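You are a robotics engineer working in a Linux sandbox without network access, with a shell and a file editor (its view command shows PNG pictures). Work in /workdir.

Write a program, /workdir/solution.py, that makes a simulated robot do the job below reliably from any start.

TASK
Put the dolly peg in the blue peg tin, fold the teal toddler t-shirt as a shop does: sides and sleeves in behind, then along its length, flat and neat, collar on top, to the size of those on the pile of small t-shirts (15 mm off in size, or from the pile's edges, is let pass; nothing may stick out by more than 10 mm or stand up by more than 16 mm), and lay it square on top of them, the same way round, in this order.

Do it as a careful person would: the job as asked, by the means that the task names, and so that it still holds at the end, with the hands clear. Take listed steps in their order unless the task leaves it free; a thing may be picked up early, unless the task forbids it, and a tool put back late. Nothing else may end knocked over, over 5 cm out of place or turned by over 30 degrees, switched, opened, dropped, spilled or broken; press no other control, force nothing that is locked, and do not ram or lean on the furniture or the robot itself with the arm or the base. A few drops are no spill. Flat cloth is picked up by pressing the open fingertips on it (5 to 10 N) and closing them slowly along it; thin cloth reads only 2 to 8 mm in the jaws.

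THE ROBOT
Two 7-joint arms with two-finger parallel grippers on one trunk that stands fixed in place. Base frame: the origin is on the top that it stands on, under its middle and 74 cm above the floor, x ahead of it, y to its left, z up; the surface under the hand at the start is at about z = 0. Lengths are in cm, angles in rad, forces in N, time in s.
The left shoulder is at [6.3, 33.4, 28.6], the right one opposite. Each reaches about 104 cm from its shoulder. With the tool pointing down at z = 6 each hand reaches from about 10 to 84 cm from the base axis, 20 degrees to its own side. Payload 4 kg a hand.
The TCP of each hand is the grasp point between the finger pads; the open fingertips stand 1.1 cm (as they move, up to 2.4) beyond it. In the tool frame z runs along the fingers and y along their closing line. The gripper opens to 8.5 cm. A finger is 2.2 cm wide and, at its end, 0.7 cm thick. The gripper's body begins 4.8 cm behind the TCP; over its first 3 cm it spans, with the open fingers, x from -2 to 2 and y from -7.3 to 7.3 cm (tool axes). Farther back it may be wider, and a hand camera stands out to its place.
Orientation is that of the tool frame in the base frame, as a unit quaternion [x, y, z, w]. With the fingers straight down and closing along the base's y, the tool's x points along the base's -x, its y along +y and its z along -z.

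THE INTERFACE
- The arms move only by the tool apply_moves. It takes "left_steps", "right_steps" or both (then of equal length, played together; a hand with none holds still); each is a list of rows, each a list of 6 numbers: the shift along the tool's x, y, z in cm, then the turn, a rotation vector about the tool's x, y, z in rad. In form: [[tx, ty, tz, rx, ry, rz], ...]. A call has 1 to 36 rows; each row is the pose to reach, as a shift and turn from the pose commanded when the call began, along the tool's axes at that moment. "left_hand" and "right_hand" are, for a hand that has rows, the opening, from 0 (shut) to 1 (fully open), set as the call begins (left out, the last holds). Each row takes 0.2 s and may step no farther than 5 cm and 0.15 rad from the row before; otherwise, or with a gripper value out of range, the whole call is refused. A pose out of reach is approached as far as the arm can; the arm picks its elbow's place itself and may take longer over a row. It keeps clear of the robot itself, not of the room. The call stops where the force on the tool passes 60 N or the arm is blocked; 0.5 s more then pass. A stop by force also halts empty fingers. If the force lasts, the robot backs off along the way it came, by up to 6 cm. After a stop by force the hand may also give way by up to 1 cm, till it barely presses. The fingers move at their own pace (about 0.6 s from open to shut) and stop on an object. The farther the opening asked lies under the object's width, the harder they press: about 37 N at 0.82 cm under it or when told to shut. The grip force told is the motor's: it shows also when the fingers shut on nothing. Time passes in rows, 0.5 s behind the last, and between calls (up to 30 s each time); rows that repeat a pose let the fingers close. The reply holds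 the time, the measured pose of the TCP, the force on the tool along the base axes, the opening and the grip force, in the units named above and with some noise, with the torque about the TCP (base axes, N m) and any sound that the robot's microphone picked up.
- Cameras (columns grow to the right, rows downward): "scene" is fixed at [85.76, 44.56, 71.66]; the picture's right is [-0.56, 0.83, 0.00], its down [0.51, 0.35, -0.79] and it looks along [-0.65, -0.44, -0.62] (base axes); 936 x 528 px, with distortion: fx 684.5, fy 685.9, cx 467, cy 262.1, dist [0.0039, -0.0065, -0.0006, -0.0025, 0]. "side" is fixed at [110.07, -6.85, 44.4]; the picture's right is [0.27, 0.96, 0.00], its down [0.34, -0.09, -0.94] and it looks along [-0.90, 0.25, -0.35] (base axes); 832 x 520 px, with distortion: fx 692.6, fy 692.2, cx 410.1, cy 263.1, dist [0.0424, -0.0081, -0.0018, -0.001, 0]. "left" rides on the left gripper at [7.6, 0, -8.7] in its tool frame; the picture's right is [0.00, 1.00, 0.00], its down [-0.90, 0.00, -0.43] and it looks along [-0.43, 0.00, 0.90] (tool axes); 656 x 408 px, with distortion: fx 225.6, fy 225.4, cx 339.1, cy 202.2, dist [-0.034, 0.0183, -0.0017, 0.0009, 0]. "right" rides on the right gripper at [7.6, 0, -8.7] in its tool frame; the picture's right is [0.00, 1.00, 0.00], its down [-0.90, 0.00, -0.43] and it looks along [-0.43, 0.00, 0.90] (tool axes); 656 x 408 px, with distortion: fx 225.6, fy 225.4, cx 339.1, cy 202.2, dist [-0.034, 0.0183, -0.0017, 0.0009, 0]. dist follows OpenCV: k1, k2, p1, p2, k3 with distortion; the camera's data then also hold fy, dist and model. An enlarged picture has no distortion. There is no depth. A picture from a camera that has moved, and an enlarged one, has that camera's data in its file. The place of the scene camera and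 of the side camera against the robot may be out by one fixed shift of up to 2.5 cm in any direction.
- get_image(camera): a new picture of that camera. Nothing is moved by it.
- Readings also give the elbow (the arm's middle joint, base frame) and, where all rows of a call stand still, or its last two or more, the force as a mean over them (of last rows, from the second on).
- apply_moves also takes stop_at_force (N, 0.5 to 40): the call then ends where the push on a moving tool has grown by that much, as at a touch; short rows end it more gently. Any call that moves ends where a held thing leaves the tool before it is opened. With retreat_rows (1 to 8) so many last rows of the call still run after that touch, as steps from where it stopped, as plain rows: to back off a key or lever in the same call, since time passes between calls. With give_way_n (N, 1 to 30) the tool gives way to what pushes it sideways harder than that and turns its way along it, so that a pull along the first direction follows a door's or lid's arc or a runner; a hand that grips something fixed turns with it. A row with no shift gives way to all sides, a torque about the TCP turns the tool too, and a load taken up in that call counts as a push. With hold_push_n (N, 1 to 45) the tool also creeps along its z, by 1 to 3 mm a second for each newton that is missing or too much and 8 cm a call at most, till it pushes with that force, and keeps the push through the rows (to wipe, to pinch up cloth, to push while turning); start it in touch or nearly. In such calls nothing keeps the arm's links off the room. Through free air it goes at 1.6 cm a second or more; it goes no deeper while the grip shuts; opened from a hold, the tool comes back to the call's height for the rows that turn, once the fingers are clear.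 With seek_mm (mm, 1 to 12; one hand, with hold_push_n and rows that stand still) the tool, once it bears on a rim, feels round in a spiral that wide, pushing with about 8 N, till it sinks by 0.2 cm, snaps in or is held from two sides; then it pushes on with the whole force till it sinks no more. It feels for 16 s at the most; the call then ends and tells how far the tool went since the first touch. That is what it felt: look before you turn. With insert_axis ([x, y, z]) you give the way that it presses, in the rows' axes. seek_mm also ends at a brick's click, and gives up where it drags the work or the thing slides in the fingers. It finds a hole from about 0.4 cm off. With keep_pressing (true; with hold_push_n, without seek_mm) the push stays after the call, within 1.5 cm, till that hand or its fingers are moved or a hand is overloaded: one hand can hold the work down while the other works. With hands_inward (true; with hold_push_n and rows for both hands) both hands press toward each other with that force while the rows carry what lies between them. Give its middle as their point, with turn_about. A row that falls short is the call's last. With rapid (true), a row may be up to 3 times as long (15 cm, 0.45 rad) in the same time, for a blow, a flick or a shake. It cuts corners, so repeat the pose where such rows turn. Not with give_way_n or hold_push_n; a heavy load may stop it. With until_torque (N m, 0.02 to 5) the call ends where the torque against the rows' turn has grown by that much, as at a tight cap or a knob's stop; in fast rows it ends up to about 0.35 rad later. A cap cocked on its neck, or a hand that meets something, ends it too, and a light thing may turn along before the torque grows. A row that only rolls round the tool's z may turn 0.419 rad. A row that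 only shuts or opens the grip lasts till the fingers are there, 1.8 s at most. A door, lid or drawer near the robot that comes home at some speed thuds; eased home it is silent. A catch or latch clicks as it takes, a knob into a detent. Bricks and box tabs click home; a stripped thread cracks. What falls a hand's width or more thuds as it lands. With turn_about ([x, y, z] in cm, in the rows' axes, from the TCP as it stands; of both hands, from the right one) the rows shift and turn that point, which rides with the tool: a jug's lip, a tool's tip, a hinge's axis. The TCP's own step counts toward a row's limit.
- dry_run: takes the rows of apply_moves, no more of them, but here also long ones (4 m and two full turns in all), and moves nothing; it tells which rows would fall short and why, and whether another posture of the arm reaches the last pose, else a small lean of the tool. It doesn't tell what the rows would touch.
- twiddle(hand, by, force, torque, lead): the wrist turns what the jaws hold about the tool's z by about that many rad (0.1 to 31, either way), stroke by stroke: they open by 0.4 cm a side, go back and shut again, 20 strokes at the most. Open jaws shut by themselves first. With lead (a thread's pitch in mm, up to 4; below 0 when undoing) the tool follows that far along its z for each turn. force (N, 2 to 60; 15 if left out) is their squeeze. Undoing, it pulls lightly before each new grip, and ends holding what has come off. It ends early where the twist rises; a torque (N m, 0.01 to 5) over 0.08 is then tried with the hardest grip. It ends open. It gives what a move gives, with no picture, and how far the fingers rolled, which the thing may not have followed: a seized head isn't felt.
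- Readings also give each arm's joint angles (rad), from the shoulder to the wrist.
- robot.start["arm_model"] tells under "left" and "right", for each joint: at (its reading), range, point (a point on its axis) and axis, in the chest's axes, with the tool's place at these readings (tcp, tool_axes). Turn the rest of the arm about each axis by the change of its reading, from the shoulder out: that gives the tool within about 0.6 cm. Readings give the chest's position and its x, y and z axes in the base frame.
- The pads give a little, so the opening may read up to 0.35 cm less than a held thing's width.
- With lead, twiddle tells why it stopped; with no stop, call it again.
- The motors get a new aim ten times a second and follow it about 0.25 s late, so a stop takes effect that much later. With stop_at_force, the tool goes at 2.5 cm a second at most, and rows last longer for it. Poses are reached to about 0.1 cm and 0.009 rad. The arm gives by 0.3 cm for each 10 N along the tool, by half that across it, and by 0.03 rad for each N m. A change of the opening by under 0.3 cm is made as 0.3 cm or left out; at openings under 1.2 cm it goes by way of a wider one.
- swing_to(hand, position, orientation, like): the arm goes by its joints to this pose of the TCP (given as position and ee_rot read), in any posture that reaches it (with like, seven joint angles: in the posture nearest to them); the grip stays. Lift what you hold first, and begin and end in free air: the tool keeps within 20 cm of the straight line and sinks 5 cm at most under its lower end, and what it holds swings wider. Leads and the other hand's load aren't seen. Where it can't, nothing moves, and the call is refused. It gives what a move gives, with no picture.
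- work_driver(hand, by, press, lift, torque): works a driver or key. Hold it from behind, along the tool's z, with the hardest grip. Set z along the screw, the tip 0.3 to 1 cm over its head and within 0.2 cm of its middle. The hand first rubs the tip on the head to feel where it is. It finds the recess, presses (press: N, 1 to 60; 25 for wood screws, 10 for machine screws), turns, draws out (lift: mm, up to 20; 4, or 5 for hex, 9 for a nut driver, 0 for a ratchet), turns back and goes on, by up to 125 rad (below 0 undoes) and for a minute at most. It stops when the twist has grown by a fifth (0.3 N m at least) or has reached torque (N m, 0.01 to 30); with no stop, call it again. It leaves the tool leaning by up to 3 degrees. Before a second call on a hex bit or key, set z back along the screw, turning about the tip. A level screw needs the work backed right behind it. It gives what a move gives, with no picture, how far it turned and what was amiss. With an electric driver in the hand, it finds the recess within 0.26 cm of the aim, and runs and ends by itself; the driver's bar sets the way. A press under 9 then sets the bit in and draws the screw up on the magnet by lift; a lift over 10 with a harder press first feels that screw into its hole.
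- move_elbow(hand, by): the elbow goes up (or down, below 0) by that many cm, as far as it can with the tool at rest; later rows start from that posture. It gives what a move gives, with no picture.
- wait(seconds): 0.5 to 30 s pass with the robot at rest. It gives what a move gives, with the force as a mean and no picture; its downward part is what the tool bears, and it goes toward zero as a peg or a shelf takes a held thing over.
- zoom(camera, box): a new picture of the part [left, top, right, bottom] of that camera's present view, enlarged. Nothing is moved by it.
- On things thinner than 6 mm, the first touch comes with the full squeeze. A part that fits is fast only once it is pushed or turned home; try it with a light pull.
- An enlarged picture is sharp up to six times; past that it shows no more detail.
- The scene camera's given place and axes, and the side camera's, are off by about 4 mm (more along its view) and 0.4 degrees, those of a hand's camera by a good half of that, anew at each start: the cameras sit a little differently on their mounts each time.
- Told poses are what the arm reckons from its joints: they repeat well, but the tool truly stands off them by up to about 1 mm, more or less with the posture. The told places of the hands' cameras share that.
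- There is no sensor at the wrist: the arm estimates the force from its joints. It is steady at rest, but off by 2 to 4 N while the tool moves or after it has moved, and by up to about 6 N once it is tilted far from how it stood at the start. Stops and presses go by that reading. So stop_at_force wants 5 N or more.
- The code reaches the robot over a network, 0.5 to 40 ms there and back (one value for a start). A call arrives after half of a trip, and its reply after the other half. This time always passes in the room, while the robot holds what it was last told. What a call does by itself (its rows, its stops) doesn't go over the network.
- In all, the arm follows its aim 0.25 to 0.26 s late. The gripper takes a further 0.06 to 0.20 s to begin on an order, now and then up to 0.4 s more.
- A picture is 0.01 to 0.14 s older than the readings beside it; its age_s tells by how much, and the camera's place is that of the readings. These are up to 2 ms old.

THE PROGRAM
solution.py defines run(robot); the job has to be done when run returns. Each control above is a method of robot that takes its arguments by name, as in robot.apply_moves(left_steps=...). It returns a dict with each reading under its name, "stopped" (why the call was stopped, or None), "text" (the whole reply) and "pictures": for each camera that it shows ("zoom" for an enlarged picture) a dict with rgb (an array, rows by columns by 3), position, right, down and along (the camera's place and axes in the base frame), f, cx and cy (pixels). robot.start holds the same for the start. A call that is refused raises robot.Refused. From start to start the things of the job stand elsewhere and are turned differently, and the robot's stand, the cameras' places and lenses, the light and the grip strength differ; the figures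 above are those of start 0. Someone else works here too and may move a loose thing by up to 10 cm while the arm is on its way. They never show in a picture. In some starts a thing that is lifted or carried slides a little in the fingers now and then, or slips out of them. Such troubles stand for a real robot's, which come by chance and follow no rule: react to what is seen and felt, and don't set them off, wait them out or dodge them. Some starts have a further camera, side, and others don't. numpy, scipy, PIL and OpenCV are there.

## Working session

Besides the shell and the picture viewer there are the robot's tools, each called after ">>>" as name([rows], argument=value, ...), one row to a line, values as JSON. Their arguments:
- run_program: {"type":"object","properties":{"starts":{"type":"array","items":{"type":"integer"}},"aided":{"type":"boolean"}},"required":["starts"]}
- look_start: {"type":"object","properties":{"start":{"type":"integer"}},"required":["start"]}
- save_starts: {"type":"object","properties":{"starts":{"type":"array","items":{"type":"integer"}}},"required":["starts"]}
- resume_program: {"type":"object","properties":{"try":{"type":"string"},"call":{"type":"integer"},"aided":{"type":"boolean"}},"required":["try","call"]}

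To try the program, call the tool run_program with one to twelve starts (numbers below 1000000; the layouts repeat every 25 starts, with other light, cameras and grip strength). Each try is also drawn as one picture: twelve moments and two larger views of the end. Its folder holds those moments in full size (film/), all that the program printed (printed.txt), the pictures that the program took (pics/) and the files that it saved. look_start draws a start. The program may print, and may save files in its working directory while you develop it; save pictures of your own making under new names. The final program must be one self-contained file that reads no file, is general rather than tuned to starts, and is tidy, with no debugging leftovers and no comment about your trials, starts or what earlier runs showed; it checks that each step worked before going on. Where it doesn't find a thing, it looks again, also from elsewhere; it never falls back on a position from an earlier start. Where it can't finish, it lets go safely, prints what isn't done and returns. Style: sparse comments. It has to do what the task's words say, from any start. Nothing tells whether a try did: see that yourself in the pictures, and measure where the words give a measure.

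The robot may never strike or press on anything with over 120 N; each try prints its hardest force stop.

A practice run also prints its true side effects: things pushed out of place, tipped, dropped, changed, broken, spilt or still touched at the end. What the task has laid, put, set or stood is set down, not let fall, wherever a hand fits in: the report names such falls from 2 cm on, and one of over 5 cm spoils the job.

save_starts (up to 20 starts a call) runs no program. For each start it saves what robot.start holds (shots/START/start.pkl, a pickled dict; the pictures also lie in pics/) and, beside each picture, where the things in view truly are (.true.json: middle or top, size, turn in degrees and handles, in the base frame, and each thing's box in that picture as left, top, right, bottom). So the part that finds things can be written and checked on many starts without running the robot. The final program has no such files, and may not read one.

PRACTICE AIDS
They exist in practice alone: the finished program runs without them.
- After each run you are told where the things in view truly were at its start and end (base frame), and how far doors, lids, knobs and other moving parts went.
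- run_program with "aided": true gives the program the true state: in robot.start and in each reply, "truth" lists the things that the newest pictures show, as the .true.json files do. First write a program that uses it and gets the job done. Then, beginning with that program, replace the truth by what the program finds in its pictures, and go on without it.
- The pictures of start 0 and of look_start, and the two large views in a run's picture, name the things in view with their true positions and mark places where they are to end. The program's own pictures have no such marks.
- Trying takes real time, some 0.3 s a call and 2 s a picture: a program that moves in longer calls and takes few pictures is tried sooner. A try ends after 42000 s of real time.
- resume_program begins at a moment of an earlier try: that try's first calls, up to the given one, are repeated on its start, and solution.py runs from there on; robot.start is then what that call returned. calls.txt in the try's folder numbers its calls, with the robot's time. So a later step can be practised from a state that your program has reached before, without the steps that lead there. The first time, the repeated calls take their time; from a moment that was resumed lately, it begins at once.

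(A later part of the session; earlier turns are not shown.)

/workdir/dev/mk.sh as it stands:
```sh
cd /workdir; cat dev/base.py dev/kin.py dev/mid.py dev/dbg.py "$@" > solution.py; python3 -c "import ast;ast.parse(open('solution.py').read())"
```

```bash
cd /workdir; cat src/b_see.py src/f_peg.py; cat src/z_dbg.py src/e9.py src/mk.sh
```

```text
class Grid:
    """A patch of the level plane as seen from above: rows run along -x, columns along -y."""

    def __init__(self, centre, half, scale):
        self.scale = scale
        self.corner = xy(centre) + half
        self.shape = tuple(np.broadcast_to(np.round(2 * np.asarray(half) * scale).astype(int), 2))

    def places(self, cells):
        return self.corner - (np.asarray(cells) + 0.5) / self.scale

    def cells(self, places):
        return (self.corner - np.asarray(places)) * self.scale - 0.5

    def all_places(self):
        return self.places(np.moveaxis(np.indices(self.shape), 0, -1))

    def sample(self, field, places, outside):
        cells = np.moveaxis(self.cells(places), -1, 0)
        return ndimage.map_coordinates(field, cells, order=1, cval=outside, output=float)

    def disc(self, radius):
        n = 2 * max(1, round(radius * self.scale)) + 1
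        return cv2.getStructuringElement(cv2.MORPH_ELLIPSE, (n, n))

    def opened(self, mask, radius):
        return cv2.morphologyEx(mask.astype(np.uint8), cv2.MORPH_OPEN, self.disc(radius)) > 0

    def closed(self, mask, radius):
        return cv2.morphologyEx(mask.astype(np.uint8), cv2.MORPH_CLOSE, self.disc(radius)) > 0

    def grown(self, mask, radius):
        return cv2.dilate(mask.astype(np.uint8), self.disc(radius)) > 0

    def depth(self, mask):
        """Distance to the mask's edge, above zero inside it."""
        inside, outside = (cv2.distanceTransform(m.astype(np.uint8), cv2.DIST_L2, 0) for m in (mask, ~mask))
        return np.clip(np.where(mask, inside - 0.5, 0.5 - outside) / self.scale, -200, 200)

    def blobs(self, mask, least):
        labels, n = ndimage.label(mask)
        sizes = np.bincount(labels.ravel(), minlength=n + 1)[1:] / self.scale ** 2
        return [ndimage.binary_fill_holes(labels == i + 1) for i in np.argsort(-sizes) if sizes[i] >= least]

    def area(self, mask):
        return mask.sum() / self.scale ** 2

    def outline(self, mask):
        found = cv2.findContours(mask.astype(np.uint8), cv2.RETR_EXTERNAL, cv2.CHAIN_APPROX_NONE)[0]
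        return self.places(max(found, key=len)[:, 0, ::-1])

    def middle(self, mask):
        return self.places(ndimage.center_of_mass(mask))

    def box(self, mask):
        """The least rectangle round the mask: its frame, headed along its length, and its width and length."""
        centre, size, angle = cv2.minAreaRect(self.outline(mask).astype(np.float32))
        angle = math.radians(angle + (90 if size[1] > size[0] else 0))
        return Frame(np.array(centre), angle), np.sort(size) + 1 / self.scale

    def hull(self, mask):
        return self.filled(cv2.convexHull(self.outline(mask).astype(np.float32))[:, 0])

    def filled(self, polygon):
        mask = np.zeros(self.shape, np.uint8)
        return cv2.fillPoly(mask, [np.round(self.cells(polygon)[:, ::-1] * 16).astype(np.int32)], 1, shift=4) > 0


def tints(rgb):
    """Green against red, and blue against green."""
    f = np.log(rgb.astype(np.float32) + 2)
    return f[..., 1] - f[..., 0], f[..., 2] - f[..., 1]


class View:
    """A picture laid onto a grid at height z; its tints are told against the table's."""

    def __init__(self, picture, grid, z, table):
        self.grid = grid
        self.table_is = table  # DEV
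        places = grid.all_places()
        uv = np.nan_to_num(project(picture, np.dstack([places, np.full(grid.shape, z)])), nan=-9).astype(np.float32)
        h, w = picture["rgb"].shape[:2]
        self.seen = (uv[..., 0] > 1) & (uv[..., 0] < w - 2) & (uv[..., 1] > 1) & (uv[..., 1] < h - 2)
        self.rgb = cv2.remap(np.asarray(picture["rgb"], np.float32), uv[..., 0], uv[..., 1], cv2.INTER_LINEAR)
        soft = cv2.GaussianBlur(self.rgb, (0, 0), 1.0)
        u, v = tints(soft)
        self.u, self.v, self.light = u - table[0], v - table[1], soft[..., 1] / table[2]
        self.clipped = soft[..., 0] > 247

    def table(self):
        return self.seen & (self.u > -0.075) & ((self.u < 0.1) | self.clipped & (self.u < 0.25)) & (np.abs(self.v) < 0.17)

    def coloured(self):
        """Neither the table's colour nor the grey of the robot, nor a blend of the two."""
        return self.seen & (self.light > 0.25) & ((self.u < -0.11) | (np.abs(self.v - 1.55 * self.u) > 0.33))

    def teal(self):
        return self.seen & (self.u > 0.34) & (self.v > 0.45 * self.u) & (self.v < 1.05 * self.u) & (self.light > 0.15)

    def printed(self):
        """White or yellow, as the print on the shirt's front."""
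        return self.seen & (self.light > 0.9) & (self.u > -0.05) & (self.u < 0.4) & ((self.u > 0.12) | (self.v < -0.15))

    def blue(self):
        return self.seen & (self.u > 0.08) & (self.v > 1.2 * self.u) & (2 * self.v - self.u > 0.76)

    def red(self):
        return self.seen & (self.u < -0.2) & (self.v > 0.2)


def table_colour(picture):
    """The commonest wood colour of the top ahead of the robot, and how much of it is washed out."""
    rgb = View(picture, Grid((32, 0), np.array([22, 30]), 2), 0, (0, 0, 1)).rgb.reshape(-1, 3)
    u, v = tints(rgb)
    wood = (rgb[:, 1] > 40) & (u < 0.02) & (u > -0.45) & (v < -0.1)
    if wood.sum() < 200:
        return (-0.25, -0.43, 130.0), 1.0
    return (np.median(u[wood]), np.median(v[wood]), np.median(rgb[wood, 1])), float(np.mean(rgb[:, 1] > 245))


TABLE = Grid((35, 0), np.array([45, 70]), 2)
Thing = namedtuple("Thing", "frame size")


def rectangle(size):
    return np.array([[-1, 1], [1, 1], [1, -1], [-1, -1]]) * np.asarray(size) / 2


def patches(grid, mask, least):
    return grid.blobs(grid.closed(grid.opened(mask, 0.2), 0.4), least)


def find_tin(view, on_top):
    for mask in patches(view.grid, view.blue(), 40):
        frame, size = view.grid.box(mask)
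        if 5 < size[0] < 14 and 11 < size[1] < 22 and np.percentile(view.v[mask], 90) > 0.59 and on_top(frame.centre):
            return Thing(frame, size)
    return None


def find_pile(view, on_top):
    """The top shirt of the pile, headed toward its collar, where the shoulders leave the corners bare."""
    for mask in patches(view.grid, view.red(), 150):
        frame, size = view.grid.box(mask)
        if 15 < size[0] and size[1] < 24 and view.grid.area(mask) > 0.8 * size.prod() and on_top(frame.centre):
            bare = norm(view.grid.outline(mask)[:, None] - frame.place(rectangle(size))).min(0)
            quarter = int(np.argmax(np.minimum(bare, np.roll(bare, -1)) + [0.2, 0, 0.2, 0]))
            return Thing(Frame(frame.centre, frame.angle - quarter * math.pi / 2), size[::-1] if quarter % 2 else size)
    return None


def peg_kernels(scale, angle):
    """A peg's quarters as filters: light wood, a dark slot, and a shadow round it."""
    size = 12 * scale + 1
    across, length = np.moveaxis(Frame(0, angle).local(Grid((0, 0), size / scale / 2, 3 * scale).all_places()), -1, 0)
    beyond = np.maximum(np.abs(across) - 0.7, np.abs(length) - 4.5)
    shade = np.select([beyond > 0, (np.abs(across) < 0.17) & (length < 1)], [-0.5, -1.0], 1.0)
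    for a, b in itertools.product((1, -1), repeat=2):
        part = (beyond < 0.7) & (a * across > 0) & (b * length > 0)
        kernel = np.where(part, shade - shade[part].mean(), 0).astype(np.float32)
        yield cv2.resize(kernel * 18 / np.abs(kernel).sum(), (size, size), interpolation=cv2.INTER_AREA)


def find_peg(view, within):
    """The likeliest place of the peg, and its contrast."""
    grid, angles = view.grid, np.arange(48) * math.pi / 24
    light, wood = np.log(view.rgb[..., 1] + 2), view.table().astype(np.float32)
    share, ground = (cv2.GaussianBlur(f, (0, 0), 2 * grid.scale) for f in (wood, wood * light))
    light = np.clip(light - ground / (share + 1e-3), -0.7, 0.4)
    quarters = np.array([[cv2.filter2D(light, -1, k) for k in peg_kernels(grid.scale, a)] for a in angles])
    hidden = grid.opened(~view.seen | (view.light < 0.3), 0.5)
    scores = (2 * quarters.min(1) + quarters.mean(1)) / 3 * (within & (share > 0.7) & (grid.depth(hidden) < -2.5))
    best = np.unravel_index(scores.argmax(), scores.shape)
    return Frame(grid.places(best[1:]), angles[best[0]]), scores[best]


def find_shirt(view):
    """The teal patch, with its print."""
    grid = view.grid
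    for teal in patches(grid, view.teal(), 60):
        return patches(grid, teal | grid.hull(teal) & view.printed(), 0)[0]
    return None


def relief(pictures, grid, levels):
    """The height at which the weave matches best between the pictures, at each place; nan where that is unclear."""
    def weave(picture, z):
        light = np.log(View(picture, grid, z, (0, 0, 1)).rgb[..., 1] + 2)
        fine = cv2.GaussianBlur(light, (0, 0), 0.8) - cv2.GaussianBlur(light, (0, 0), 0.33 * grid.scale)
        return fine / np.sqrt(cv2.GaussianBlur(fine ** 2, (0, 0), 0.3 * grid.scale) + 1e-5)

    match = np.array([np.mean([cv2.GaussianBlur(a * b, (0, 0), 0.5 * grid.scale)
                               for a, b in itertools.combinations([weave(p, z) for p in pictures], 2)], 0) for z in levels])
    heights = levels[match.argmax(0)]
    smooth = np.abs(heights - ndimage.median_filter(heights, int(1.5 * grid.scale))) < 0.4
    sure = smooth & (match.max(0) > 0.3) & (ndimage.morphological_gradient(heights, 3) < 1)
    labels = ndimage.label(sure)[0]
    return np.where(sure & (np.bincount(labels.ravel())[labels] > 25 * grid.scale ** 2), heights, np.nan)


class Room:
    """What is known of the top: where it ends, what stands on it, and how much room there is at each place."""

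    LOW, TALL = 4.3, 16.0

    def __init__(self, posts):
        self.to_posts = np.min([norm(TABLE.all_places() - p) for p in posts], 0) - 5.5
        self.inside = self.to_tin = self.to_pile = self.to_low = self.to_others = np.full(TABLE.shape, 99.0)
        self.tin = self.pile = None
        self.others = np.zeros(TABLE.shape, bool)

    def learn(self, views):
        shirt = np.any([mask for mask in map(find_shirt, views) if mask is not None] + [self.inside > 999], 0)
        taken = np.any([TABLE.opened(v.coloured(), 0.5) for v in views], 0) & ~TABLE.grown(shirt, 1.5)
        bare = TABLE.closed(np.any([v.table() for v in views], 0) & ~taken | shirt, 0.5)
        parts = TABLE.blobs(TABLE.opened(bare, 1.5), 500)
        if not parts:
            raise Trouble("the table top is not made out")
        top = TABLE.hull(parts[0])
        self.inside, self.others = TABLE.depth(top), top & ~bare & (self.to_posts > 8)
        for view in views:
            self.follow(view)

    def on_top(self, p):
        return TABLE.sample(np.minimum(self.inside + 2, self.to_posts - 2), [p], -99)[0] > 0

    def follow(self, view, least=3.0):
        """Keeps track of the tin and the pile, if they are seen whole and have moved by at least that much."""
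        def newer(old, new):
            if not (old and new and least):
                return new or old
            return new if norm(new.frame.centre - old.frame.centre) >= least and norm(np.sort(new.size) - np.sort(old.size)) < 1.8 else old

        self.tin, self.pile = newer(self.tin, find_tin(view, self.on_top)), newer(self.pile, find_pile(view, self.on_top))
        self.to_tin, self.to_pile = (-TABLE.depth(TABLE.filled(thing.frame.place(rectangle(thing.size + 0.6)))) if thing
                                     else np.full(TABLE.shape, 99.0) for thing in (self.tin, self.pile))
        self.to_low = np.minimum(self.to_tin, self.to_pile)
        self.others &= self.to_low > 4
        self.to_others = -TABLE.depth(TABLE.opened(self.others, 1.0))

    def hazards(self):
        """How bad each place is for cloth to be drawn over, where it catches on things, and to be left lying on."""
        snags = np.clip(2.5 - np.min([self.to_low, self.to_posts + 1, self.to_others - 2], 0), 0, 4.5) ** 2
        beyond, behind = (np.clip(1.5 - distance, 0, 9) ** 2 for distance in (self.inside, TABLE.all_places()[..., 0]))
        return 0.3 * snags, 0.1 * beyond + 0.03 * behind

    def footing(self, points):
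        """How bad it is to plan a pinch at these points, given that the cloth may come to lie a little off."""
        clear = np.min([self.inside + 1, self.to_tin, np.maximum(self.to_pile, 1.5 - self.to_pile), self.to_others], 0)
        return TABLE.sample(np.clip(5.5 - clear, 0, 6) ** 2 + 3 * (self.to_pile < 0), points, 40).sum(-1)

    def ground(self, places):
        """The height of cloth that is draped over the low things."""
        return np.clip(self.LOW - 0.4 - 1.2 * TABLE.sample(self.to_low, places, 99), 0, self.LOW - 0.4)

    def stood_on(self, keys):
        """The keys of a move, raised where its pinch is on the pile or its fingers pass over the low things."""
        on_pile = TABLE.sample(self.to_pile, keys[1][..., :2], 99) < 0.5
        rises = [on_pile * (self.LOW - 0.2)] * 2
        rises += [(TABLE.sample(self.to_low, q[..., :2], 99) < 4) * np.maximum(0, self.LOW + 0.9 - q[..., 2]) for q in keys[2:]]
        return [q + pose((0, 0), rise, 0) for q, rise in zip(keys, rises)]

    def headroom(self, points):
        low, others = (TABLE.sample(field, points[..., :2], 99) for field in (self.to_low, self.to_others))
        z = points[..., 2]
        return np.min([z + 0.5, np.maximum(z - self.LOW, low - 1), np.maximum(z - self.TALL, others)], 0)


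class PegWork:
    """Puts the peg in the tin."""

    SURE, HOVER, GRASP_Z = 0.24, 13.0, 0.3

    def __init__(self, worker):
        self.worker, self.bot, self.room = worker, worker.bot, worker.room

    def run(self, shots):
        for _ in range(5):
            self.worker.locate("tin", find_tin)
            peg = self.seek(shots)
            if peg and self.move(peg) and self.in_tin():
                return
            shots = self.worker.survey()
            if self.in_tin():
                return
        raise Trouble("the peg could not be put in the tin")

    def seek(self, shots):
        """Tries the likeliest places in the wide views from close by."""
        grid = Grid((40, 0), np.array([36, 58]), 4)
        places = grid.all_places()
        within = TABLE.sample(np.minimum(self.room.inside, self.room.to_low), places, -9) > 0.5
        views = [self.worker.view(shot, grid, 1.0) for shot in shots]
        for _ in range(4):
            guess = max((find_peg(view, within) for view in views), key=lambda found: found[1])[0].centre
            peg, contrast = find_peg(self.worker.closeup(self.worker.look(guess, 45), guess, 15, 1.0), True)
            if contrast > self.SURE:
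                return peg
            within &= norm(places - guess) > 8
        return None

    def routes(self, peg):
        """From a place along the peg to the tin, with the peg along the tin's length."""
        tin, paths, costs = self.room.tin.frame, [], []
        for offset, half in itertools.product((0.5, -1.5, 2.5), (0, math.pi)):
            start, yaw = peg.place([0, offset]), peg.angle + wrap(tin.angle + half - peg.angle)
            end = tin.centre + along(yaw) * offset
            keys = [pose(start, z, peg.angle) for z in (self.HOVER, self.GRASP_Z, self.HOVER)]
< truncated lines 312-325 >
...             return False
            (side, poses), = by_side(route.poses, route.hands).items()
            if side not in self.worker.eyes:
                break
            before, (peg, contrast) = peg, find_peg(self.sight(side, peg.centre, 1.0), True)
            if contrast < self.SURE:
                return False
            poses[:3, :2] += peg.centre - before.centre
            if norm(peg.centre - before.centre) < 1.2 and abs(wrap(peg.angle - before.angle)) < 0.2:
                break
        if self.bot.go({side: [raised(poses[1], 5)]}):
            self.bot.go({side: [raised(poses[1], norm(poses[1, 4:]))]}, step=1.5)
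            self.bot.grip({side: 0.9})
        carried = self.held(side) and self.bot.go({side: poses[2:5]}) and self.held(side)
        if carried:
            self.set_down(side, poses[5])
        else:
            self.worker.lower([side])
        self.worker.let_go([side], 2.6)
        return carried

    def held(self, side):
        return 1.0 < self.bot.width(side) < 2

    def set_down(self, side, target):
        """Follows the tin if it has been moved, and lowers the peg till it touches the floor."""
        for _ in range(3):
            old = self.room.tin.frame
            self.room.follow(self.sight(side, old.centre, 3.3), 1.5)
            new = self.room.tin.frame
            if new is old:
                break
            target = pose(target[:2] + new.centre - old.centre, 5, target[3] + wrap(2 * (new.angle - old.angle)) / 2, target[4:])
            self.bot.go({side: [raised(target, 13)]})
        if self.bot.go({side: [target, raised(target, -2.5)]}, step=2.5):
            self.bot.go({side: [raised(target, -4.8)]}, step=0.5, stop_at_force=6)

    def in_tin(self):
        tin, view = self.worker.locate("tin", find_tin)
        inner = view.grid.filled(tin.frame.place(rectangle(tin.size - 1.5)))
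        return view.grid.area(view.grid.opened(inner & (view.v < 0.25) & (view.light > 0.4), 0.15)) > 4


class TinWork:
    """Sets the tin aside if it stands where the shirt is to be spread, and puts it back."""

    GRIP_Z, CLEARANCE, ELBOW_ROOM = 1.9, 0.7, 33.0

    def __init__(self, peg):
        self.peg, self.worker, self.bot, self.room = peg, peg.worker, peg.bot, peg.room
        self.home, self.size = self.room.tin
        self.outline, self.aside = dense(rectangle(self.size), 2.5), False

    def set_aside(self):
        def crowding(frames):
            near = self.ELBOW_ROOM - norm(frames.place(self.outline) - middle)
            return np.mean(np.maximum(0, near) ** 2 + 0.4 * np.maximum(0, near + 14), -1)

        room, places = self.room, TABLE.all_places()
        roomy = np.min([room.inside + 2, room.to_posts - 2, room.to_pile + 2, room.to_others], 0) - 0.3 * norm(places - Planner.HOME)
        middle = places.reshape(-1, 2)[roomy.argmax()]
        log('        tin crowding', fm(middle), fm(crowding(room.tin.frame))) if not self.aside else 0  # DEV
        if self.aside or crowding(room.tin.frame) < 60:
            return False
        self.aside = True
        self.bring(self.worker.planner.chance.uniform((0, -65, -1.2), (72, 65, 1.2), (40000, 3)), crowding, 1.8)
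        return True

    def put_back(self):
        def miss(frames):
            return 10 * np.mean(norm(frames.place(self.outline) - self.home.place(self.outline)) ** 2, -1)

        for spread in (1, 8, 1, 16, 1, 24, 1) * self.aside:
            spots = self.worker.planner.chance.normal((*self.home.centre, 0), (spread, spread, 0.1 * spread ** 0.5), (200, 3))
            self.aside = bool(miss(self.bring(spots, miss, -1.0)) > 100)
            if not self.aside:
                break
        if self.aside:
            raise Trouble("the tin could not be put back")

    def bring(self, spots, judge, margin):
        """Takes the tin to the best of the spots (x, y, turn from home) while that is worth it; gives where it then is."""
        for tries_left in range(4, -1, -1):
            if not self.peg.in_tin():
                self.peg.run(self.worker.survey())
            centre, angle = self.room.tin.frame
            start = Frame(centre, self.home.angle + wrap(2 * (angle - self.home.angle)) / 2)
            routes = self.routes(start, spots, judge, margin) if tries_left and judge(start) > 15 else []
            log('        tin', fm(judge(start)), len(routes), routes and (routes[0].hands, fm(routes[0].cost), fm(routes[0].poses[-1, routes[0].hands[0]], 2), fm(routes[0].poses[2:, routes[0].hands[0], 2].max())))  # DEV
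            if not routes or judge(start) < routes[0].cost + 10:
                return start
            self.move(routes)

    def surroundings(self):
        """The room without the tin, and with the shirt as one of its low things."""
        room, shirt = copy.copy(self.room), find_shirt(self.worker.view(self.worker.look(STATIONS[2]), TABLE, 3.0))
        room.to_low = room.to_pile
        if shirt is not None:
            room.to_low = np.minimum(room.to_pile, -TABLE.depth(shirt))
            room.LOW = 9.5 if (room.to_pile[shirt] < -4).any() else 6.3
        return room

    def routes(self, start, spots, judge, margin):
        """Straight to a spot, held by the middle of a wall, and barely lifted unless something lies in the way."""
        def least(field):
            return TABLE.sample(field, frames.place(self.outline), -9).min(-1)

        room, t = self.surroundings(), np.linspace(0, 1, 9)[:, None, None]
        frames = Frame(spots[:, None, :2], self.home.angle + spots[:, 2:])
        free = least(np.min([room.inside, room.to_posts - 1, room.to_low - 1, room.to_others - 2], 0)) > margin
        goals = Frame(frames.centre[free], frames.angle[free])
        frames = Frame(start.centre + (goals.centre - start.centre) * t[..., None], start.angle + (goals.angle - start.angle) * t)
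        lifts = self.CLEARANCE + room.LOW * ndimage.maximum_filter1d(least(room.to_low) < 0.7, 3, 0)
        unsafe = (least(np.minimum(room.to_posts, room.to_others)) < margin + 1.3) | (least(room.inside) < -3)
        costs = judge(goals) + 0.1 * norm(goals.centre - start.centre)[:, 0] + 10 * lifts.max(0) + 1000 * unsafe.any(0)
        best = np.argsort(costs + self.worker.planner.chance.uniform(0, 30, len(costs)))[:200]
        frames, lifts, costs = Frame(frames.centre[:, best], frames.angle[:, best]), lifts[:, best], costs[best]
        walls, leans = np.array(list(itertools.product(range(4), (0, 0.3, -0.3, 0.55, -0.55)))).T
        yaws = frames.angle + walls * math.pi / 2
        points = frames.place(along(walls * math.pi / 2) * (self.size / 2 - 0.3))
        held = pose(points, self.GRIP_Z + LEAN_RISE * np.abs(leans), yaws, along(yaws) * leans[:, None])[..., None, :]
        keys = [raised(held[0], 10), held[0], *(held + pose((0, 0), lifts[..., None, None], 0)), raised(held[-1], self.CLEARANCE)]
        routes = Planner(self.bot.arm, room).rigid_routes(keys, costs[:, None] + 10 * leans ** 2 + walls % 2) if len(best) else []
        return [route for route in routes if route.cost < 1000]

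    def move(self, routes):
        route = self.worker.approach(routes[:200], 4.0)
        if route:
            (side, poses), = by_side(route.poses, route.hands).items()
            if self.bot.go({side: [raised(poses[1], 3)]}) and self.bot.go({side: [poses[1]]}, step=0.8, stop_at_force=12):
                self.bot.grip({side: 0})
                show(self.bot, 'tin gripped')  # DEV
                if self.bot.width(side) < 2 and self.bot.go({side: poses[2:]}, step=3):
                    self.bot.go({side: [raised(poses[-1], -self.CLEARANCE - 0.2)]}, step=0.4, stop_at_force=8)
                show(self.bot, f"tin down {tru(self.bot).get('blue peg tin')}")  # DEV
            self.worker.let_go([side], 2.4)
import time,os,re,pickle
T0=time.time()
def dev_model():
    return pickle.load(open('/workdir/shots/0/start.pkl','rb'))
def log(*a):
    with open('log.txt','a') as f: print(*a,file=f)
def startno():
    m=re.search(r'start(\d+)',os.getcwd()); return int(m.group(1)) if m else -1
def tru(b):
    return {t['name']:t for t in b.last.get('truth') or []}
def tee(b):
    return tru(b).get('teal toddler t-shirt')
def show(b,tag):
    L=b.last; t=tee(b)
    s=f"[{time.time()-T0:5.0f}r {L['time']:5.1f}s] {tag} {'STOP ' if L['stopped'] else ''}"
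    for h in SIDES:
        s+=f" | {h[0]} {[round(v,1) for v in L[h+'_position']]} w{L[h+'_width']} g{L[h+'_gripper_force']} F{L[h+'_ft_force']}"
    if t: s+=f"\n        tee {t['own_corners']} neck {t['neck']} top {t['top_z']} open {t['lies_open']}".replace(', ',',')
    extra=[l for l in L['text'].split('\n') if not re.match(r'(time|left_|right_|chest|left joints|right joints)',l)]
    extra=[l[:200] for l in extra if 'as much as was asked' not in l]
    if extra: s+='\n        '+' / '.join(extra)
    log(s)
def snap(b,*cams):
    for c in cams or ('scene','side'):
        try: b.picture(c)
        except b.robot.Refused: pass
def keep(name,obj):
    pickle.dump(obj,open(name+'.pkl','wb'))
VARIANTS={}
LIMIT=(11,5400)
def fm(a,n=1): return np.round(np.asarray(a,float),n).tolist()
def instrument():
    G=globals(); G.update(VARIANTS.get(startno(),{})); log('variant',VARIANTS.get(startno()))
    S={'top':0,'ops':0}
    go,swing,can=Bot.go,Bot.swing,Bot.can
    def go2(self,paths,*a,**k):
        ok=go(self,paths,*a,**k)
        if not ok: show(self,'   GO CUT')
        return ok
    def swing2(self,s,q):
        ok=swing(self,s,q)
        if not ok or self.last['time']>25: log('   swing',s,fm(q),ok)
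        return ok
    def can2(self,paths):
        ok=can(self,paths)
        if not ok: log('   CANNOT',self.verdict[:400].replace('\n',' / '),{s:fm(p[-1]) for s,p in paths.items()})
        return ok
    Bot.go,Bot.swing,Bot.can=go2,swing2,can2
    pinch,carry,let_go,handle=Worker.pinch,Worker.carry,Worker.let_go,Worker.handle
    def pinch2(self,poses,opening):
        ok=pinch(self,poses,opening); show(self.bot,f' pinch {ok} '+str({s:fm(q,2) for s,q in poses.items()}))
        log('        joints',[self.bot.last[s+'_joint angles'] for s in SIDES]); return ok
    def carry2(self,paths):
        ok=carry(self,paths); show(self.bot,f' carry {ok} '+str({s:fm(p[-1],2) for s,p in paths.items()})); return ok
    Worker.pinch,Worker.carry=pinch2,carry2
    pat=Worker.pat
    def pat2(self,places,way,floor):
        ok=pat(self,places,way,floor); t=tee(self.bot); log(f'   pat {ok} {len(places)}',t and t['top_z']); return ok
    Worker.pat=pat2
    see,make,moves,lie=ShirtWork.see,ShirtWork.make,ShirtWork.moves,Cloth.lie
    def lie2(self,c):
        if not hasattr(self,'_lie'): self._lie=lie(self,c)
        return self._lie
    Cloth.lie=lie2
    def see2(self):
        c=see(self); S['top']+=1; b=c.block(self.angle); g=c.grid; im=np.clip(c.view.rgb,0,255).astype(np.uint8)[...,::-1].copy()
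        show(self.worker.bot,f'SEE {S["top"]} {self.stage}')
        msg=f'        area {c.area:.0f} print {c.print_area:.0f} block {fm(b.frame.centre)} {math.degrees(b.frame.angle):.1f} size {fm(b.size)} ragged {b.ragged:.1f}'
        t=tee(self.worker.bot)
        px=lambda p:np.round(g.cells(p)[...,::-1]).astype(np.int32)
        raw=im.copy()
        if self.stage not in('packet','stacked','pressed'):
            l=c.lie(self.catalogue); msg+=f'\n        lie {fm(l.frame.centre)} {math.degrees(l.frame.angle):.0f} crease {math.degrees(wrap(l.crease.angle)):.1f} {l.crease.offset:.1f} misfit {l.misfit:.2f}'
            if l.misfit<1.5:
                for p in px(l.place(dense(PATTERN,1.0))): cv2.circle(im,tuple(map(int,p)),1,(0,0,255),-1)
        if self.stage in ON_PILE:
            msg+=f'\n        corners vs pile {fm(self.pile.frame.local(b.frame.place(rectangle(b.size)))-rectangle(self.size))}'
            cv2.polylines(im,[px(self.pile.frame.place(rectangle(self.size)))],True,(0,255,255),1)
        log(msg)
        cv2.imwrite(f'top{S["top"]}_{self.stage}.jpg',im,[1,92])
        keep(f'view{S["top"]}',dict(rgb=raw,corner=g.corner,scale=g.scale,mask=np.packbits(c.mask),shape=g.shape,truth=self.worker.bot.last.get('truth'),colours=self.worker.colours,colour=c.view.table_is,stage=self.stage,angle=self.angle))
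        return c
    KINDS=[f'arm{i}' for i in range(5,19)]+[f'body{i}' for i in range(7,19)]+[f'own{i}' for i in range(10,19)]+[f'room{i}' for i in range(10,19)]+['near','far','wrist','out','elbow','twist','lean']
    def moves2(self,stage,keys,frames,middle,costs=0.0):
        if S['ops']>=LIMIT[0] or time.time()-T0>LIMIT[1]: raise Trouble('dev limit')
        self.planner.tried.clear(); r=moves(self,stage,keys,frames,middle,costs)
        if stage=='packet' and np.ndim(costs)==0: return r
        if not r:
            f,p=min(self.planner.tried,key=lambda t:t[0].max()); i,j=np.unravel_index(f.argmax(),f.shape)
            log(f'   NO ROUTE {stage}',fm(f.max()),'cross' if j==0 else 'LR'[(j-1)//51]+':'+KINDS[(j-1)%51],'key',i,'of',len(p),fm(p[i]))
        else: log(f'   plan {stage} {len(r)} routes cost {r[0].cost:.1f}','' if np.ndim(costs)==0 else f'best: total {self.parts[1][0]:.0f} own {self.parts[2][0]:.0f} later {self.parts[3][0]:.0f}',f'cpu {time.process_time():.0f}')
        return r
    def make2(self,ms,*a):
        if not ms: return False
        if ms[0].stage=='packet': m=min(ms,key=lambda m:m.cost); log(f'   plan packet {len(ms)} routes cost {m.cost:.1f} pull',fm(norm(m.poses[2,0,:2]-m.poses[1,0,:2])))
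        t=time.time(); log(f'MOVE {ms[0].stage}'); ok=make(self,ms,*a); S['ops']+=ok
        if not ok: log('   NO ROUTE (refused)')
        else: log(f'   -> {self.stage} angle {math.degrees(self.angle):.0f} place {fm(self.place)} took {time.time()-t:.0f}r', {k.split()[1]:(v['centre'][:2],v['yaw']) for k,v in tru(self.worker.bot).items() if k in('blue peg tin','folded red t-shirt')})
        return ok
    ShirtWork.see,ShirtWork.make,ShirtWork.moves=see2,make2,moves2
    pmove,pin,loc=PegWork.move,PegWork.in_tin,Worker.locate
    def pmove2(self,peg):
        log('peg seen',fm(peg.centre),round(math.degrees(peg.angle)),'true',tru(self.bot).get('dolly peg')); ok=pmove(self,peg); show(self.bot,f'peg move {ok}'); return ok
    def pin2(self):
        ok=pin(self); log('in tin',ok); return ok
    def loc2(self,name,finder):
        r=loc(self,name,finder); t=tru(self.bot).get({'tin':'blue peg tin','pile':'folded red t-shirt'}[name]) or {}
        log(f'{name} {fm(r[0].frame.centre,2)} {math.degrees(r[0].frame.angle):.1f} {fm(r[0].size)} true {t.get("centre")} {t.get("yaw")} {t.get("size")}'); return r
    PegWork.move,PegWork.in_tin,Worker.locate=pmove2,pin2,loc2
run0=run
def run(robot):
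    instrument()
    try: run0(robot)
    except Exception:
        import traceback; log(traceback.format_exc()); print('CRASH')
    log('end',round(time.time()-T0))
cd /workdir/src; cat [a-y]_*.py z_dbg.py "$@" > ../solution.py; python3 -c "import ast;ast.parse(open('../solution.py').read())"
```

```bash
cd /workdir; for f in runs/0[34]*/log.txt; do n=$(grep -c "^MOVE" $f); c=$(grep -c "left the tool" $f); cf=$(grep -c "carry False" $f); [ $c -gt 0 -o $cf -gt 0 ] && echo $f ops $n slips $c carryFalse $cf; done; echo total ops; cat runs/0[34]*/log.txt | grep -c "^MOVE"; grep -B6 -A3 "left the tool" runs/04*/log.txt | grep -v "tee \[" | cut -c1-230 | head -70
```

```text
runs/030_start452/log.txt ops 5 slips 1 carryFalse 0
runs/031_start454/log.txt ops 0 slips 2 carryFalse 0
runs/035_start476/log.txt ops 18 slips 0 carryFalse 1
runs/035_start478/log.txt ops 20 slips 0 carryFalse 1
runs/035_start480/log.txt ops 18 slips 0 carryFalse 2
runs/035_start491/log.txt ops 18 slips 0 carryFalse 1
runs/035_start492/log.txt ops 18 slips 0 carryFalse 1
runs/037_start555/log.txt ops 34 slips 0 carryFalse 1
runs/037_start564/log.txt ops 32 slips 0 carryFalse 1
runs/037_start567/log.txt ops 28 slips 2 carryFalse 0
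runs/038_start585/log.txt ops 26 slips 0 carryFalse 1
runs/038_start594/log.txt ops 21 slips 0 carryFalse 1
runs/042_start604/log.txt ops 16 slips 0 carryFalse 1
runs/042_start605/log.txt ops 9 slips 1 carryFalse 1
runs/042_start610/log.txt ops 10 slips 0 carryFalse 1
total ops
1207
runs/042_start605/log.txt-        widths [0.29] [14.3]
runs/042_start605/log.txt-[ 2788r 513.8s]  pinch True {'left': [18.0, -3.35, 4.15, 1.51, -0.0, -0.01]}  | l [17.9, -3.4, 7.1] w0.29 g5.2 F[-3.3, 2.2, 14.3] | r [46.0, -51.0, 28.4] w4.03 g0.1 F[0.8, -0.7, 0.2]
runs/042_start605/log.txt-        joints [[1.084, 0.545, -0.215, 2.058, 0.192, 0.536, 0.204], [-0.579, 0.346, -0.216, 1.522, 0.077, 1.283, -0.07]]
runs/042_start605/log.txt-[ 2853r 519.7s]    GO CUT STOP  | l [61.7, 0.8, 50.5] w0.0 g24.0 F[-0.7, 1.1, -0.9] | r [46.0, -51.0, 28.4] w4.03 g0.0 F[0.7, -0.7, 0.2]
runs/042_start605/log.txt:        stopped in row 27 (left hand): the held thing left the tool; the commanded pose is now the measured one
runs/042_start605/log.txt-[ 2867r 524.2s]  carry False {'left': [11.35, 9.73, 0.9, 2.96, 0.0, 0.06]}  | l [11.3, 9.6, 3.2] w0.0 g23.7 F[-0.5, 0.0, -0.4] | r [46.0, -51.0, 28.4] w4.03 g0.1 F[0.6, -0.8, 0.2]
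runs/042_start605/log.txt-   -> pressed angle 31 place [15.2, -13.5] took 242r {'red': ([16.7, -12.8], -59.0), 'peg': ([19.7, 37.0], -46.0)}
```

```bash
cd /workdir; ls runs/042_start605/ runs/042_start605/film | head -70; cat runs/042_start605/printed.txt | tail
```

```text
runs/042_start605/:
calls.txt
film
film.png
log.txt
pics
printed.txt
relief2.pkl
relief3.pkl
solution.py
top10_stacked.jpg
top11_stacked.jpg
top12_stacked.jpg
top13_stacked.jpg
top14_stacked.jpg
top15_pressed.jpg
top1_heap.jpg
top2_heap.jpg
top3_kite.jpg
top4_hung.jpg
top5_cuffs.jpg
top6_open.jpg
top7_side.jpg
top8_strip.jpg
top9_packet.jpg
view1.pkl
view10.pkl
view11.pkl
view12.pkl
view13.pkl
view14.pkl
view15.pkl
view2.pkl
view3.pkl
view4.pkl
view5.pkl
view6.pkl
view7.pkl
view8.pkl
view9.pkl

runs/042_start605/film:
00_0s.png
01_32s.png
02_55s.png
03_73s.png
04_107s.png
05_146s.png
06_193s.png
07_262s.png
08_340s.png
09_405s.png
10_507s.png
11_604s.png
Not finished (the t-shirt is not found): the t-shirt is not neatly folded on the pile.
```

```bash
cd /workdir; grep -B5 -A5 "carry False" runs/042_start604/log.txt runs/042_start610/log.txt runs/038_start5*/log.txt | cut -c1-260 | sed 's/runs\///; s/\/log.txt//' | head -60; grep -B3 -A2 "left the tool" runs/037_start567/log.txt runs/030_start452/log.txt runs/031_start454/log.txt | cut -c1-260 | sed 's/runs\///; s/\/log.txt//'
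```

```text
042_start604-        joints [[-0.742, 0.62, -0.265, 2.461, 0.01, 0.372, 2.66], [1.815, 0.778, 0.396, 1.78, -0.442, 0.663, -0.195]]
042_start604-   short 9.7 time: 583.9 / left_position: [20.17, 23.1, 9.48] / left_ee_rot: [0.973, -0.002, -0.051, -0.226] / left_ft_force: [-0.2, -1.1, 1.8] / left_moment: [0.12, 0.12, -0.01] / left_width: 0.41 / left_gripper_force: 23.9 / 
042_start604-[ 3384r 583.9s]    GO CUT  | l [20.2, 23.1, 9.5] w0.41 g23.9 F[-0.2, -1.1, 1.8] | r [44.9, 27.9, 6.2] w0.18 g23.5 F[0.6, 1.3, 1.7]
042_start604-        tee [[46.9,28.6,3.5],[50.0,8.7,0.2],[21.7,-2.6,0.3],[18.8,23.8,7.9]] neck [11.4,18.5,0.2] top 8.8 open 0.81
042_start604-        left hand out of reach, approached as far as the arm can: row 22 (row 22: the arm would meet the robot's body; short by 2.4 cm and 0.07 rad)
042_start604:[ 3412r 586.2s]  carry False {'right': [44.86, 27.12, 1.4, 6.28, -0.1, 0.69], 'left': [20.95, 16.51, 1.4, 3.14, -0.1, 0.69]}  | l [21.2, 15.0, 3.2] w0.41 g24.6 F[-0.4, -1.3, 1.3] | r [45.2, 25.6, 3.2] w0.18 g23.5 F[1.4, 2.2, 1.4]
042_start604-        tee [[47.0,26.8,0.6],[50.0,8.7,0.2],[21.7,-2.6,0.3],[19.8,16.1,1.8]] neck [11.2,18.2,0.2] top 2.6 open 0.76
042_start604-   -> open angle 43 place [26.2, 15.6] took 238r {'peg': ([58.7, -4.4], -89.0), 'red': ([42.5, -12.1], 12.0)}
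042_start604-[ 3438r 595.7s] SEE 14 open  | l [46.0, 51.0, 28.3] w3.0 g0.0 F[1.8, 0.3, -0.6] | r [23.9, 9.9, 48.1] w8.51 g0.0 F[-0.2, -0.2, -1.2]
042_start604-        tee [[47.2,26.6,0.6],[50.0,8.7,0.2],[21.7,-2.6,0.2],[20.0,15.3,1.6]] neck [11.2,17.9,0.2] top 2.8 open 0.76
042_start604-        area 922 print 0 block [32.2, 17.7] 23.4 size [24.6, 38.9] ragged 3.4
--
042_start610-        joints [[-0.803, 0.976, -1.197, 2.435, 1.319, 0.888, 1.335], [1.553, 0.864, -0.202, 1.541, 0.476, 0.742, -1.618]]
042_start610-   short 6.9 time: 369.7 / left_position: [23.33, 18.89, 8.76] / left_ee_rot: [0.922, -0.277, 0.034, -0.27] / left_ft_force: [-2.2, 0.3, 1.7] / left_moment: [-0.01, -0.16, -0.08] / left_width: 0.2 / left_gripper_force: 43.7 / l
042_start610-[ 1855r 369.7s]    GO CUT  | l [23.3, 18.9, 8.8] w0.2 g43.7 F[-2.2, 0.3, 1.7] | r [47.6, 10.7, 4.7] w0.24 g44.2 F[-0.4, 0.3, 1.1]
042_start610-        tee [[48.2,10.6,4.4],[42.4,-6.2,0.2],[11.7,-2.8,0.4],[22.2,20.5,7.8]] neck [13.5,20.4,0.2] top 7.8 open 0.82
042_start610-        left hand out of reach, approached as far as the arm can: row 23 (row 23: the arm would meet the robot's body; short by 3.7 cm and 0.105 rad) / the left forearm leant on something, up to 23 N
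042_start610:[ 1910r 372.7s]  carry False {'right': [47.89, 11.59, 1.4, 5.7, 0.3, 0.63], 'left': [22.1, 15.93, 1.4, 2.56, 0.3, 0.63]}  | l [21.4, 14.5, 3.2] w0.2 g43.7 F[-1.5, -0.4, 0.9] | r [47.2, 10.3, 3.1] w0.24 g43.5 F[0.1, -1.0, 3.2]
042_start610-        tee [[47.9,10.2,2.8],[42.4,-6.2,0.2],[11.7,-2.8,0.4],[20.4,16.2,2.5]] neck [13.4,20.3,0.2] top 3.1 open 0.79
042_start610-   -> open angle 12 place [22.5, 13.4] took 414r {'peg': ([16.8, 39.8], -52.0), 'red': ([21.5, -18.0], -29.0)}
042_start610-[ 1949r 383.9s] SEE 8 open  | l [46.0, 51.0, 28.4] w3.0 g0.1 F[-0.5, -1.9, -1.3] | r [26.5, 3.7, 47.9] w8.53 g0.0 F[0.6, 0.1, 1.8]
042_start610-        tee [[48.3,10.0,2.8],[42.4,-6.2,0.2],[11.7,-2.8,0.4],[19.9,15.6,1.9]] neck [13.3,20.2,0.2] top 2.9 open 0.8
042_start610-        area 966 print 0 block [30.7, 9.7] -5.0 size [26.0, 40.0] ragged 4.1
--
038_start585-MOVE cuffs
038_start585-        widths [0.12, 0.4] [7.5, 12.9]
038_start585-[ 1382r 384.9s]  pinch True {'right': [35.73, -5.85, 0.05, 0.99, 0.24, 0.38], 'left': [40.13, -8.08, 0.05, 1.03, -0.32, -0.55]}  | l [40.6, -6.9, 2.9] w0.4 g10.1 F[-2.8, 0.6, 12.9] | r [35.4, -6.5, 2.8] w0.12 g1.9 F[0.6, 0.7, 7.5]
038_start585-        tee [[51.3,-0.4,1.4],[43.4,-6.5,2.5],[22.7,13.6,0.7],[23.6,6.1,3.3]] neck [16.5,14.6,0.2] top 3.3 open 0.53
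038_start585-        joints [[-0.086, 1.286, -1.112, 1.641, 0.649, 0.684, 1.108], [0.18, 0.752, -0.562, 2.442, -0.408, -0.428, -2.265]]
038_start585:[ 1562r 400.8s]  carry False {'right': [42.17, 23.05, 0.9, 3.95, -0.61, 0.42], 'left': [38.36, 26.19, 0.9, 3.95, 0.34, 0.25]}  | l [37.6, 25.6, 3.1] w0.33 g7.1 F[-0.5, -1.6, 2.1] | r [43.5, 22.2, 2.6] w0.0 g30.5 F[-2.0, -0.9, -0.8]
038_start585-        tee [[27.5,6.9,1.3],[34.7,25.9,2.8],[16.5,12.2,0.1],[34.5,-2.6,0.3]] neck [24.7,2.1,0.2] top 4.8 open 0.34
038_start585-   -> heap angle 144 place [31.6, 5.6] took 312r {'peg': ([18.2, 38.3], -51.0)}
038_start585-[ 1600r 408.1s] SEE 10 heap  | l [46.0, 51.1, 28.3] w3.0 g0.1 F[-0.9, -2.1, 0.8] | r [28.3, 0.6, 48.1] w8.53 g0.0 F[1.1, 1.6, -0.7]
038_start585-        tee [[27.4,6.9,1.3],[35.0,28.0,1.0],[16.5,12.3,0.1],[34.5,-2.6,0.3]] neck [24.7,2.1,0.1] top 4.7 open 0.35
038_start585-        area 401 print 0 block [26.2, 12.7] 109.2 size [14.9, 23.4] ragged 8.5
--
038_start594-        tee [[24.5,41.0,0.2],[46.6,26.4,1.1],[38.5,-3.4,1.3],[6.3,18.3,0.1]] neck [17.2,1.0,0.2] top 2.9 open 0.97
038_start594-        joints [[-0.086, 0.73, -0.426, 1.972, 0.55, 0.557, 1.103], [0.908, 0.738, 0.225, 1.829, -0.284, 0.599, -2.318]]
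038_start594-[  901r 253.3s]    GO CUT STOP  | l [30.1, 33.6, 5.9] w0.24 g37.0 F[-0.2, -1.2, 1.3] | r [36.7, 9.8, 9.2] w0.29 g36.6 F[0.1, -1.1, -0.3]
038_start594-        tee [[10.0,29.8,0.2],[29.2,36.0,5.3],[38.8,8.2,7.7],[14.5,-0.7,0.7]] neck [38.6,1.1,0.2] top 8.4 open 0.79
038_start594-        left hand out of reach, approached as far as the arm can: row 16 (row 16: the arm would meet the other arm; short by 0.4 cm and 0.035 rad) / stops so far: 1 / stopped in row 16 (left hand): the arm was blocked (arm near the ot
038_start594:[  971r 260.0s]  carry False {'left': [28.62, 33.87, 1.4, 2.18, 0.21, 0.7], 'right': [33.52, 8.18, 1.4, 2.18, 0.63, 0.31]}  | l [28.2, 32.4, 3.4] w0.24 g37.0 F[-0.2, -0.3, 1.5] | r [32.1, 7.5, 3.2] w0.29 g36.8 F[-1.3, 0.0, 0.5]
038_start594-        tee [[9.9,29.8,0.2],[27.4,34.9,3.2],[34.5,6.0,1.9],[14.5,-0.7,0.6]] neck [38.5,1.1,0.2] top 3.9 open 0.77
038_start594-        stops so far: 1
038_start594-   -> open angle 238 place [27.0, 17.2] took 245r {'peg': ([58.1, 3.8], -53.0), 'red': ([22.4, -19.3], -80.0)}
038_start594-[  996r 268.2s] SEE 6 open  | l [46.2, 51.2, 28.4] w3.04 g0.0 F[0.9, -1.6, -2.0] | r [24.6, 11.6, 48.1] w8.48 g0.1 F[0.2, -1.0, -2.3]
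038_start594-        tee [[9.7,29.6,0.3],[28.8,36.7,2.0],[31.8,5.7,1.3],[14.5,-0.7,0.6]] neck [38.4,1.0,0.2] top 3.2 open 0.77
037_start567-        tee [[13.8,2.1,0.2],[18.1,-6.6,4.8],[21.8,-0.3,2.0],[25.3,-4.7,2.3]] neck [17.5,-1.3,2.2] top 6.5 open 0.29
037_start567-[ 6224r 1275.6s]    GO CUT STOP  | l [45.9, 50.9, 28.4] w8.52 g0.0 F[1.1, -0.6, -0.1] | r [2.7, 21.6, 11.9] w0.0 g24.6 F[0.3, 0.1, 1.4]
037_start567-        tee [[13.8,2.1,0.2],[18.1,-6.6,4.8],[21.8,-0.3,2.0],[25.3,-4.7,2.3]] neck [17.5,-1.3,2.2] top 6.5 open 0.29
037_start567:        stopped in row 7 (right hand): the held thing left the tool; the commanded pose is now the measured one
037_start567-[ 6224r 1275.6s] tin down {'name': 'blue peg tin', 'centre': [5.8, 19.4, 1.8], 'size': [15.0, 8.0, 3.5], 'yaw': 156.0, 'tilt': 0, 'foot_top_z': [0.0, 3.5]} STOP  | l [45.9, 50.9, 28.4] w8.52 g0.0 F[1.1, -0.6, -0.1] | r [2.7, 21.6, 11.
037_start567-        tee [[13.8,2.1,0.2],[18.1,-6.6,4.8],[21.8,-0.3,2.0],[25.3,-4.7,2.3]] neck [17.5,-1.3,2.2] top 6.5 open 0.29
037_start567:        stopped in row 7 (right hand): the held thing left the tool; the commanded pose is now the measured one
037_start567-tin [5.48, 19.52] 155.6 [8.2, 15.3] true [5.8, 19.4, 1.8] 156.0 [15.0, 8.0, 3.5]
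037_start567-in tin True
--
030_start452-LT 0 0.45 0.55 actual [-0.01, 0.45] w 0.03 0.03 F 5.9 10.5
030_start452-[ 2596r 534.9s]    GO CUT STOP  | l [46.0, 51.1, 28.5] w2.99 g0.0 F[-1.1, 0.7, 0.5] | r [24.1, 3.3, 5.1] w0.0 g31.1 F[-3.1, -2.1, 0.7]
030_start452-        tee [[8.6,6.3,0.6],[16.7,31.7,1.2],[41.9,29.2,1.8],[34.2,-10.1,0.8]] neck [48.2,9.2,0.2] top 2.1 open 0.96
030_start452:        stopped in row 3 (right hand): the held thing left the tool; the commanded pose is now the measured one
030_start452-LT 0 -0.45 0.55 actual [0.0, -0.45] w 0.0 0.0 F 6.4 8.5
030_start452-   CANNOT right hand would fall short: row 15, 16 (row 15: the arm would meet the other arm; short by 0.4 cm and 0.035 rad; no clear posture reaches the last pose from here; it does with the tool turned by [0.07, 0.227, 0.105] rad abo
--
031_start454-Q [dict(hand=1,detail=True),dict(hand=1),dict(hand=1,down=(0.4,0.2)),dict(hand=0),dict(hand=1,slide=(0.4,0.2)),'see',dict(hand=1,step=1.2),dict(hand=1,up=(0.6,0.3)),dict(hand=1,depth=0.5),dict(hand=1,down=(0.8,0.4))]
031_start454-[ 1157r 358.6s]    GO CUT STOP  | l [45.9, 51.0, 28.3] w8.51 g0.0 F[0.0, 0.6, 0.1] | r [38.2, -18.5, 12.0] w3.8 g0.0 F[-0.2, -0.6, 0.5]
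031_start454-        tee [[35.2,-5.8,5.2],[44.6,-6.7,4.9],[41.0,-9.3,5.3],[43.9,-12.8,6.5]] neck [36.7,-4.6,4.3] top 7.7 open 0.28
031_start454:        stopped in row 2 (right hand): the held thing left the tool; the commanded pose is now the measured one
031_start454-    pat [-5.5, -5.0] top err [-0.09, -0.07, 0.01] low err [-0.37, -0.33, 0.72, 0.01, -0.01, -0.01] F [-10.5, -5.1, 22.6] moved [-0.72, -0.74, 0.0]
031_start454-[ 1180r 362.2s]    GO CUT STOP  | l [45.9, 51.0, 28.3] w8.51 g0.0 F[0.0, 1.2, 0.2] | r [43.6, -17.3, 12.0] w3.88 g0.3 F[-1.9, 1.2, -0.4]
031_start454-        tee [[35.3,-5.8,5.0],[44.7,-6.8,4.9],[41.0,-9.2,5.1],[44.2,-12.6,5.3]] neck [36.9,-4.5,4.4] top 7.5 open 0.28
031_start454:        stopped in row 2 (right hand): the held thing left the tool; the commanded pose is now the measured one
031_start454-    pat [0.0, -5.0] top err [-0.01, -0.0, -0.01] low err [0.11, 0.28, 0.63, 0.01, 0.01, 0.01] F [-6.1, 1.0, 14.5] moved [-0.58, -0.68, -0.3]
031_start454-    pat [5.5, -5.0] top err [0.03, 0.0, -0.03] low err [0.24, 0.03, 0.72, -0.0, 0.01, -0.01] F [-0.4, -4.8, 14.1] moved [-0.2, -0.88, -0.32]
```

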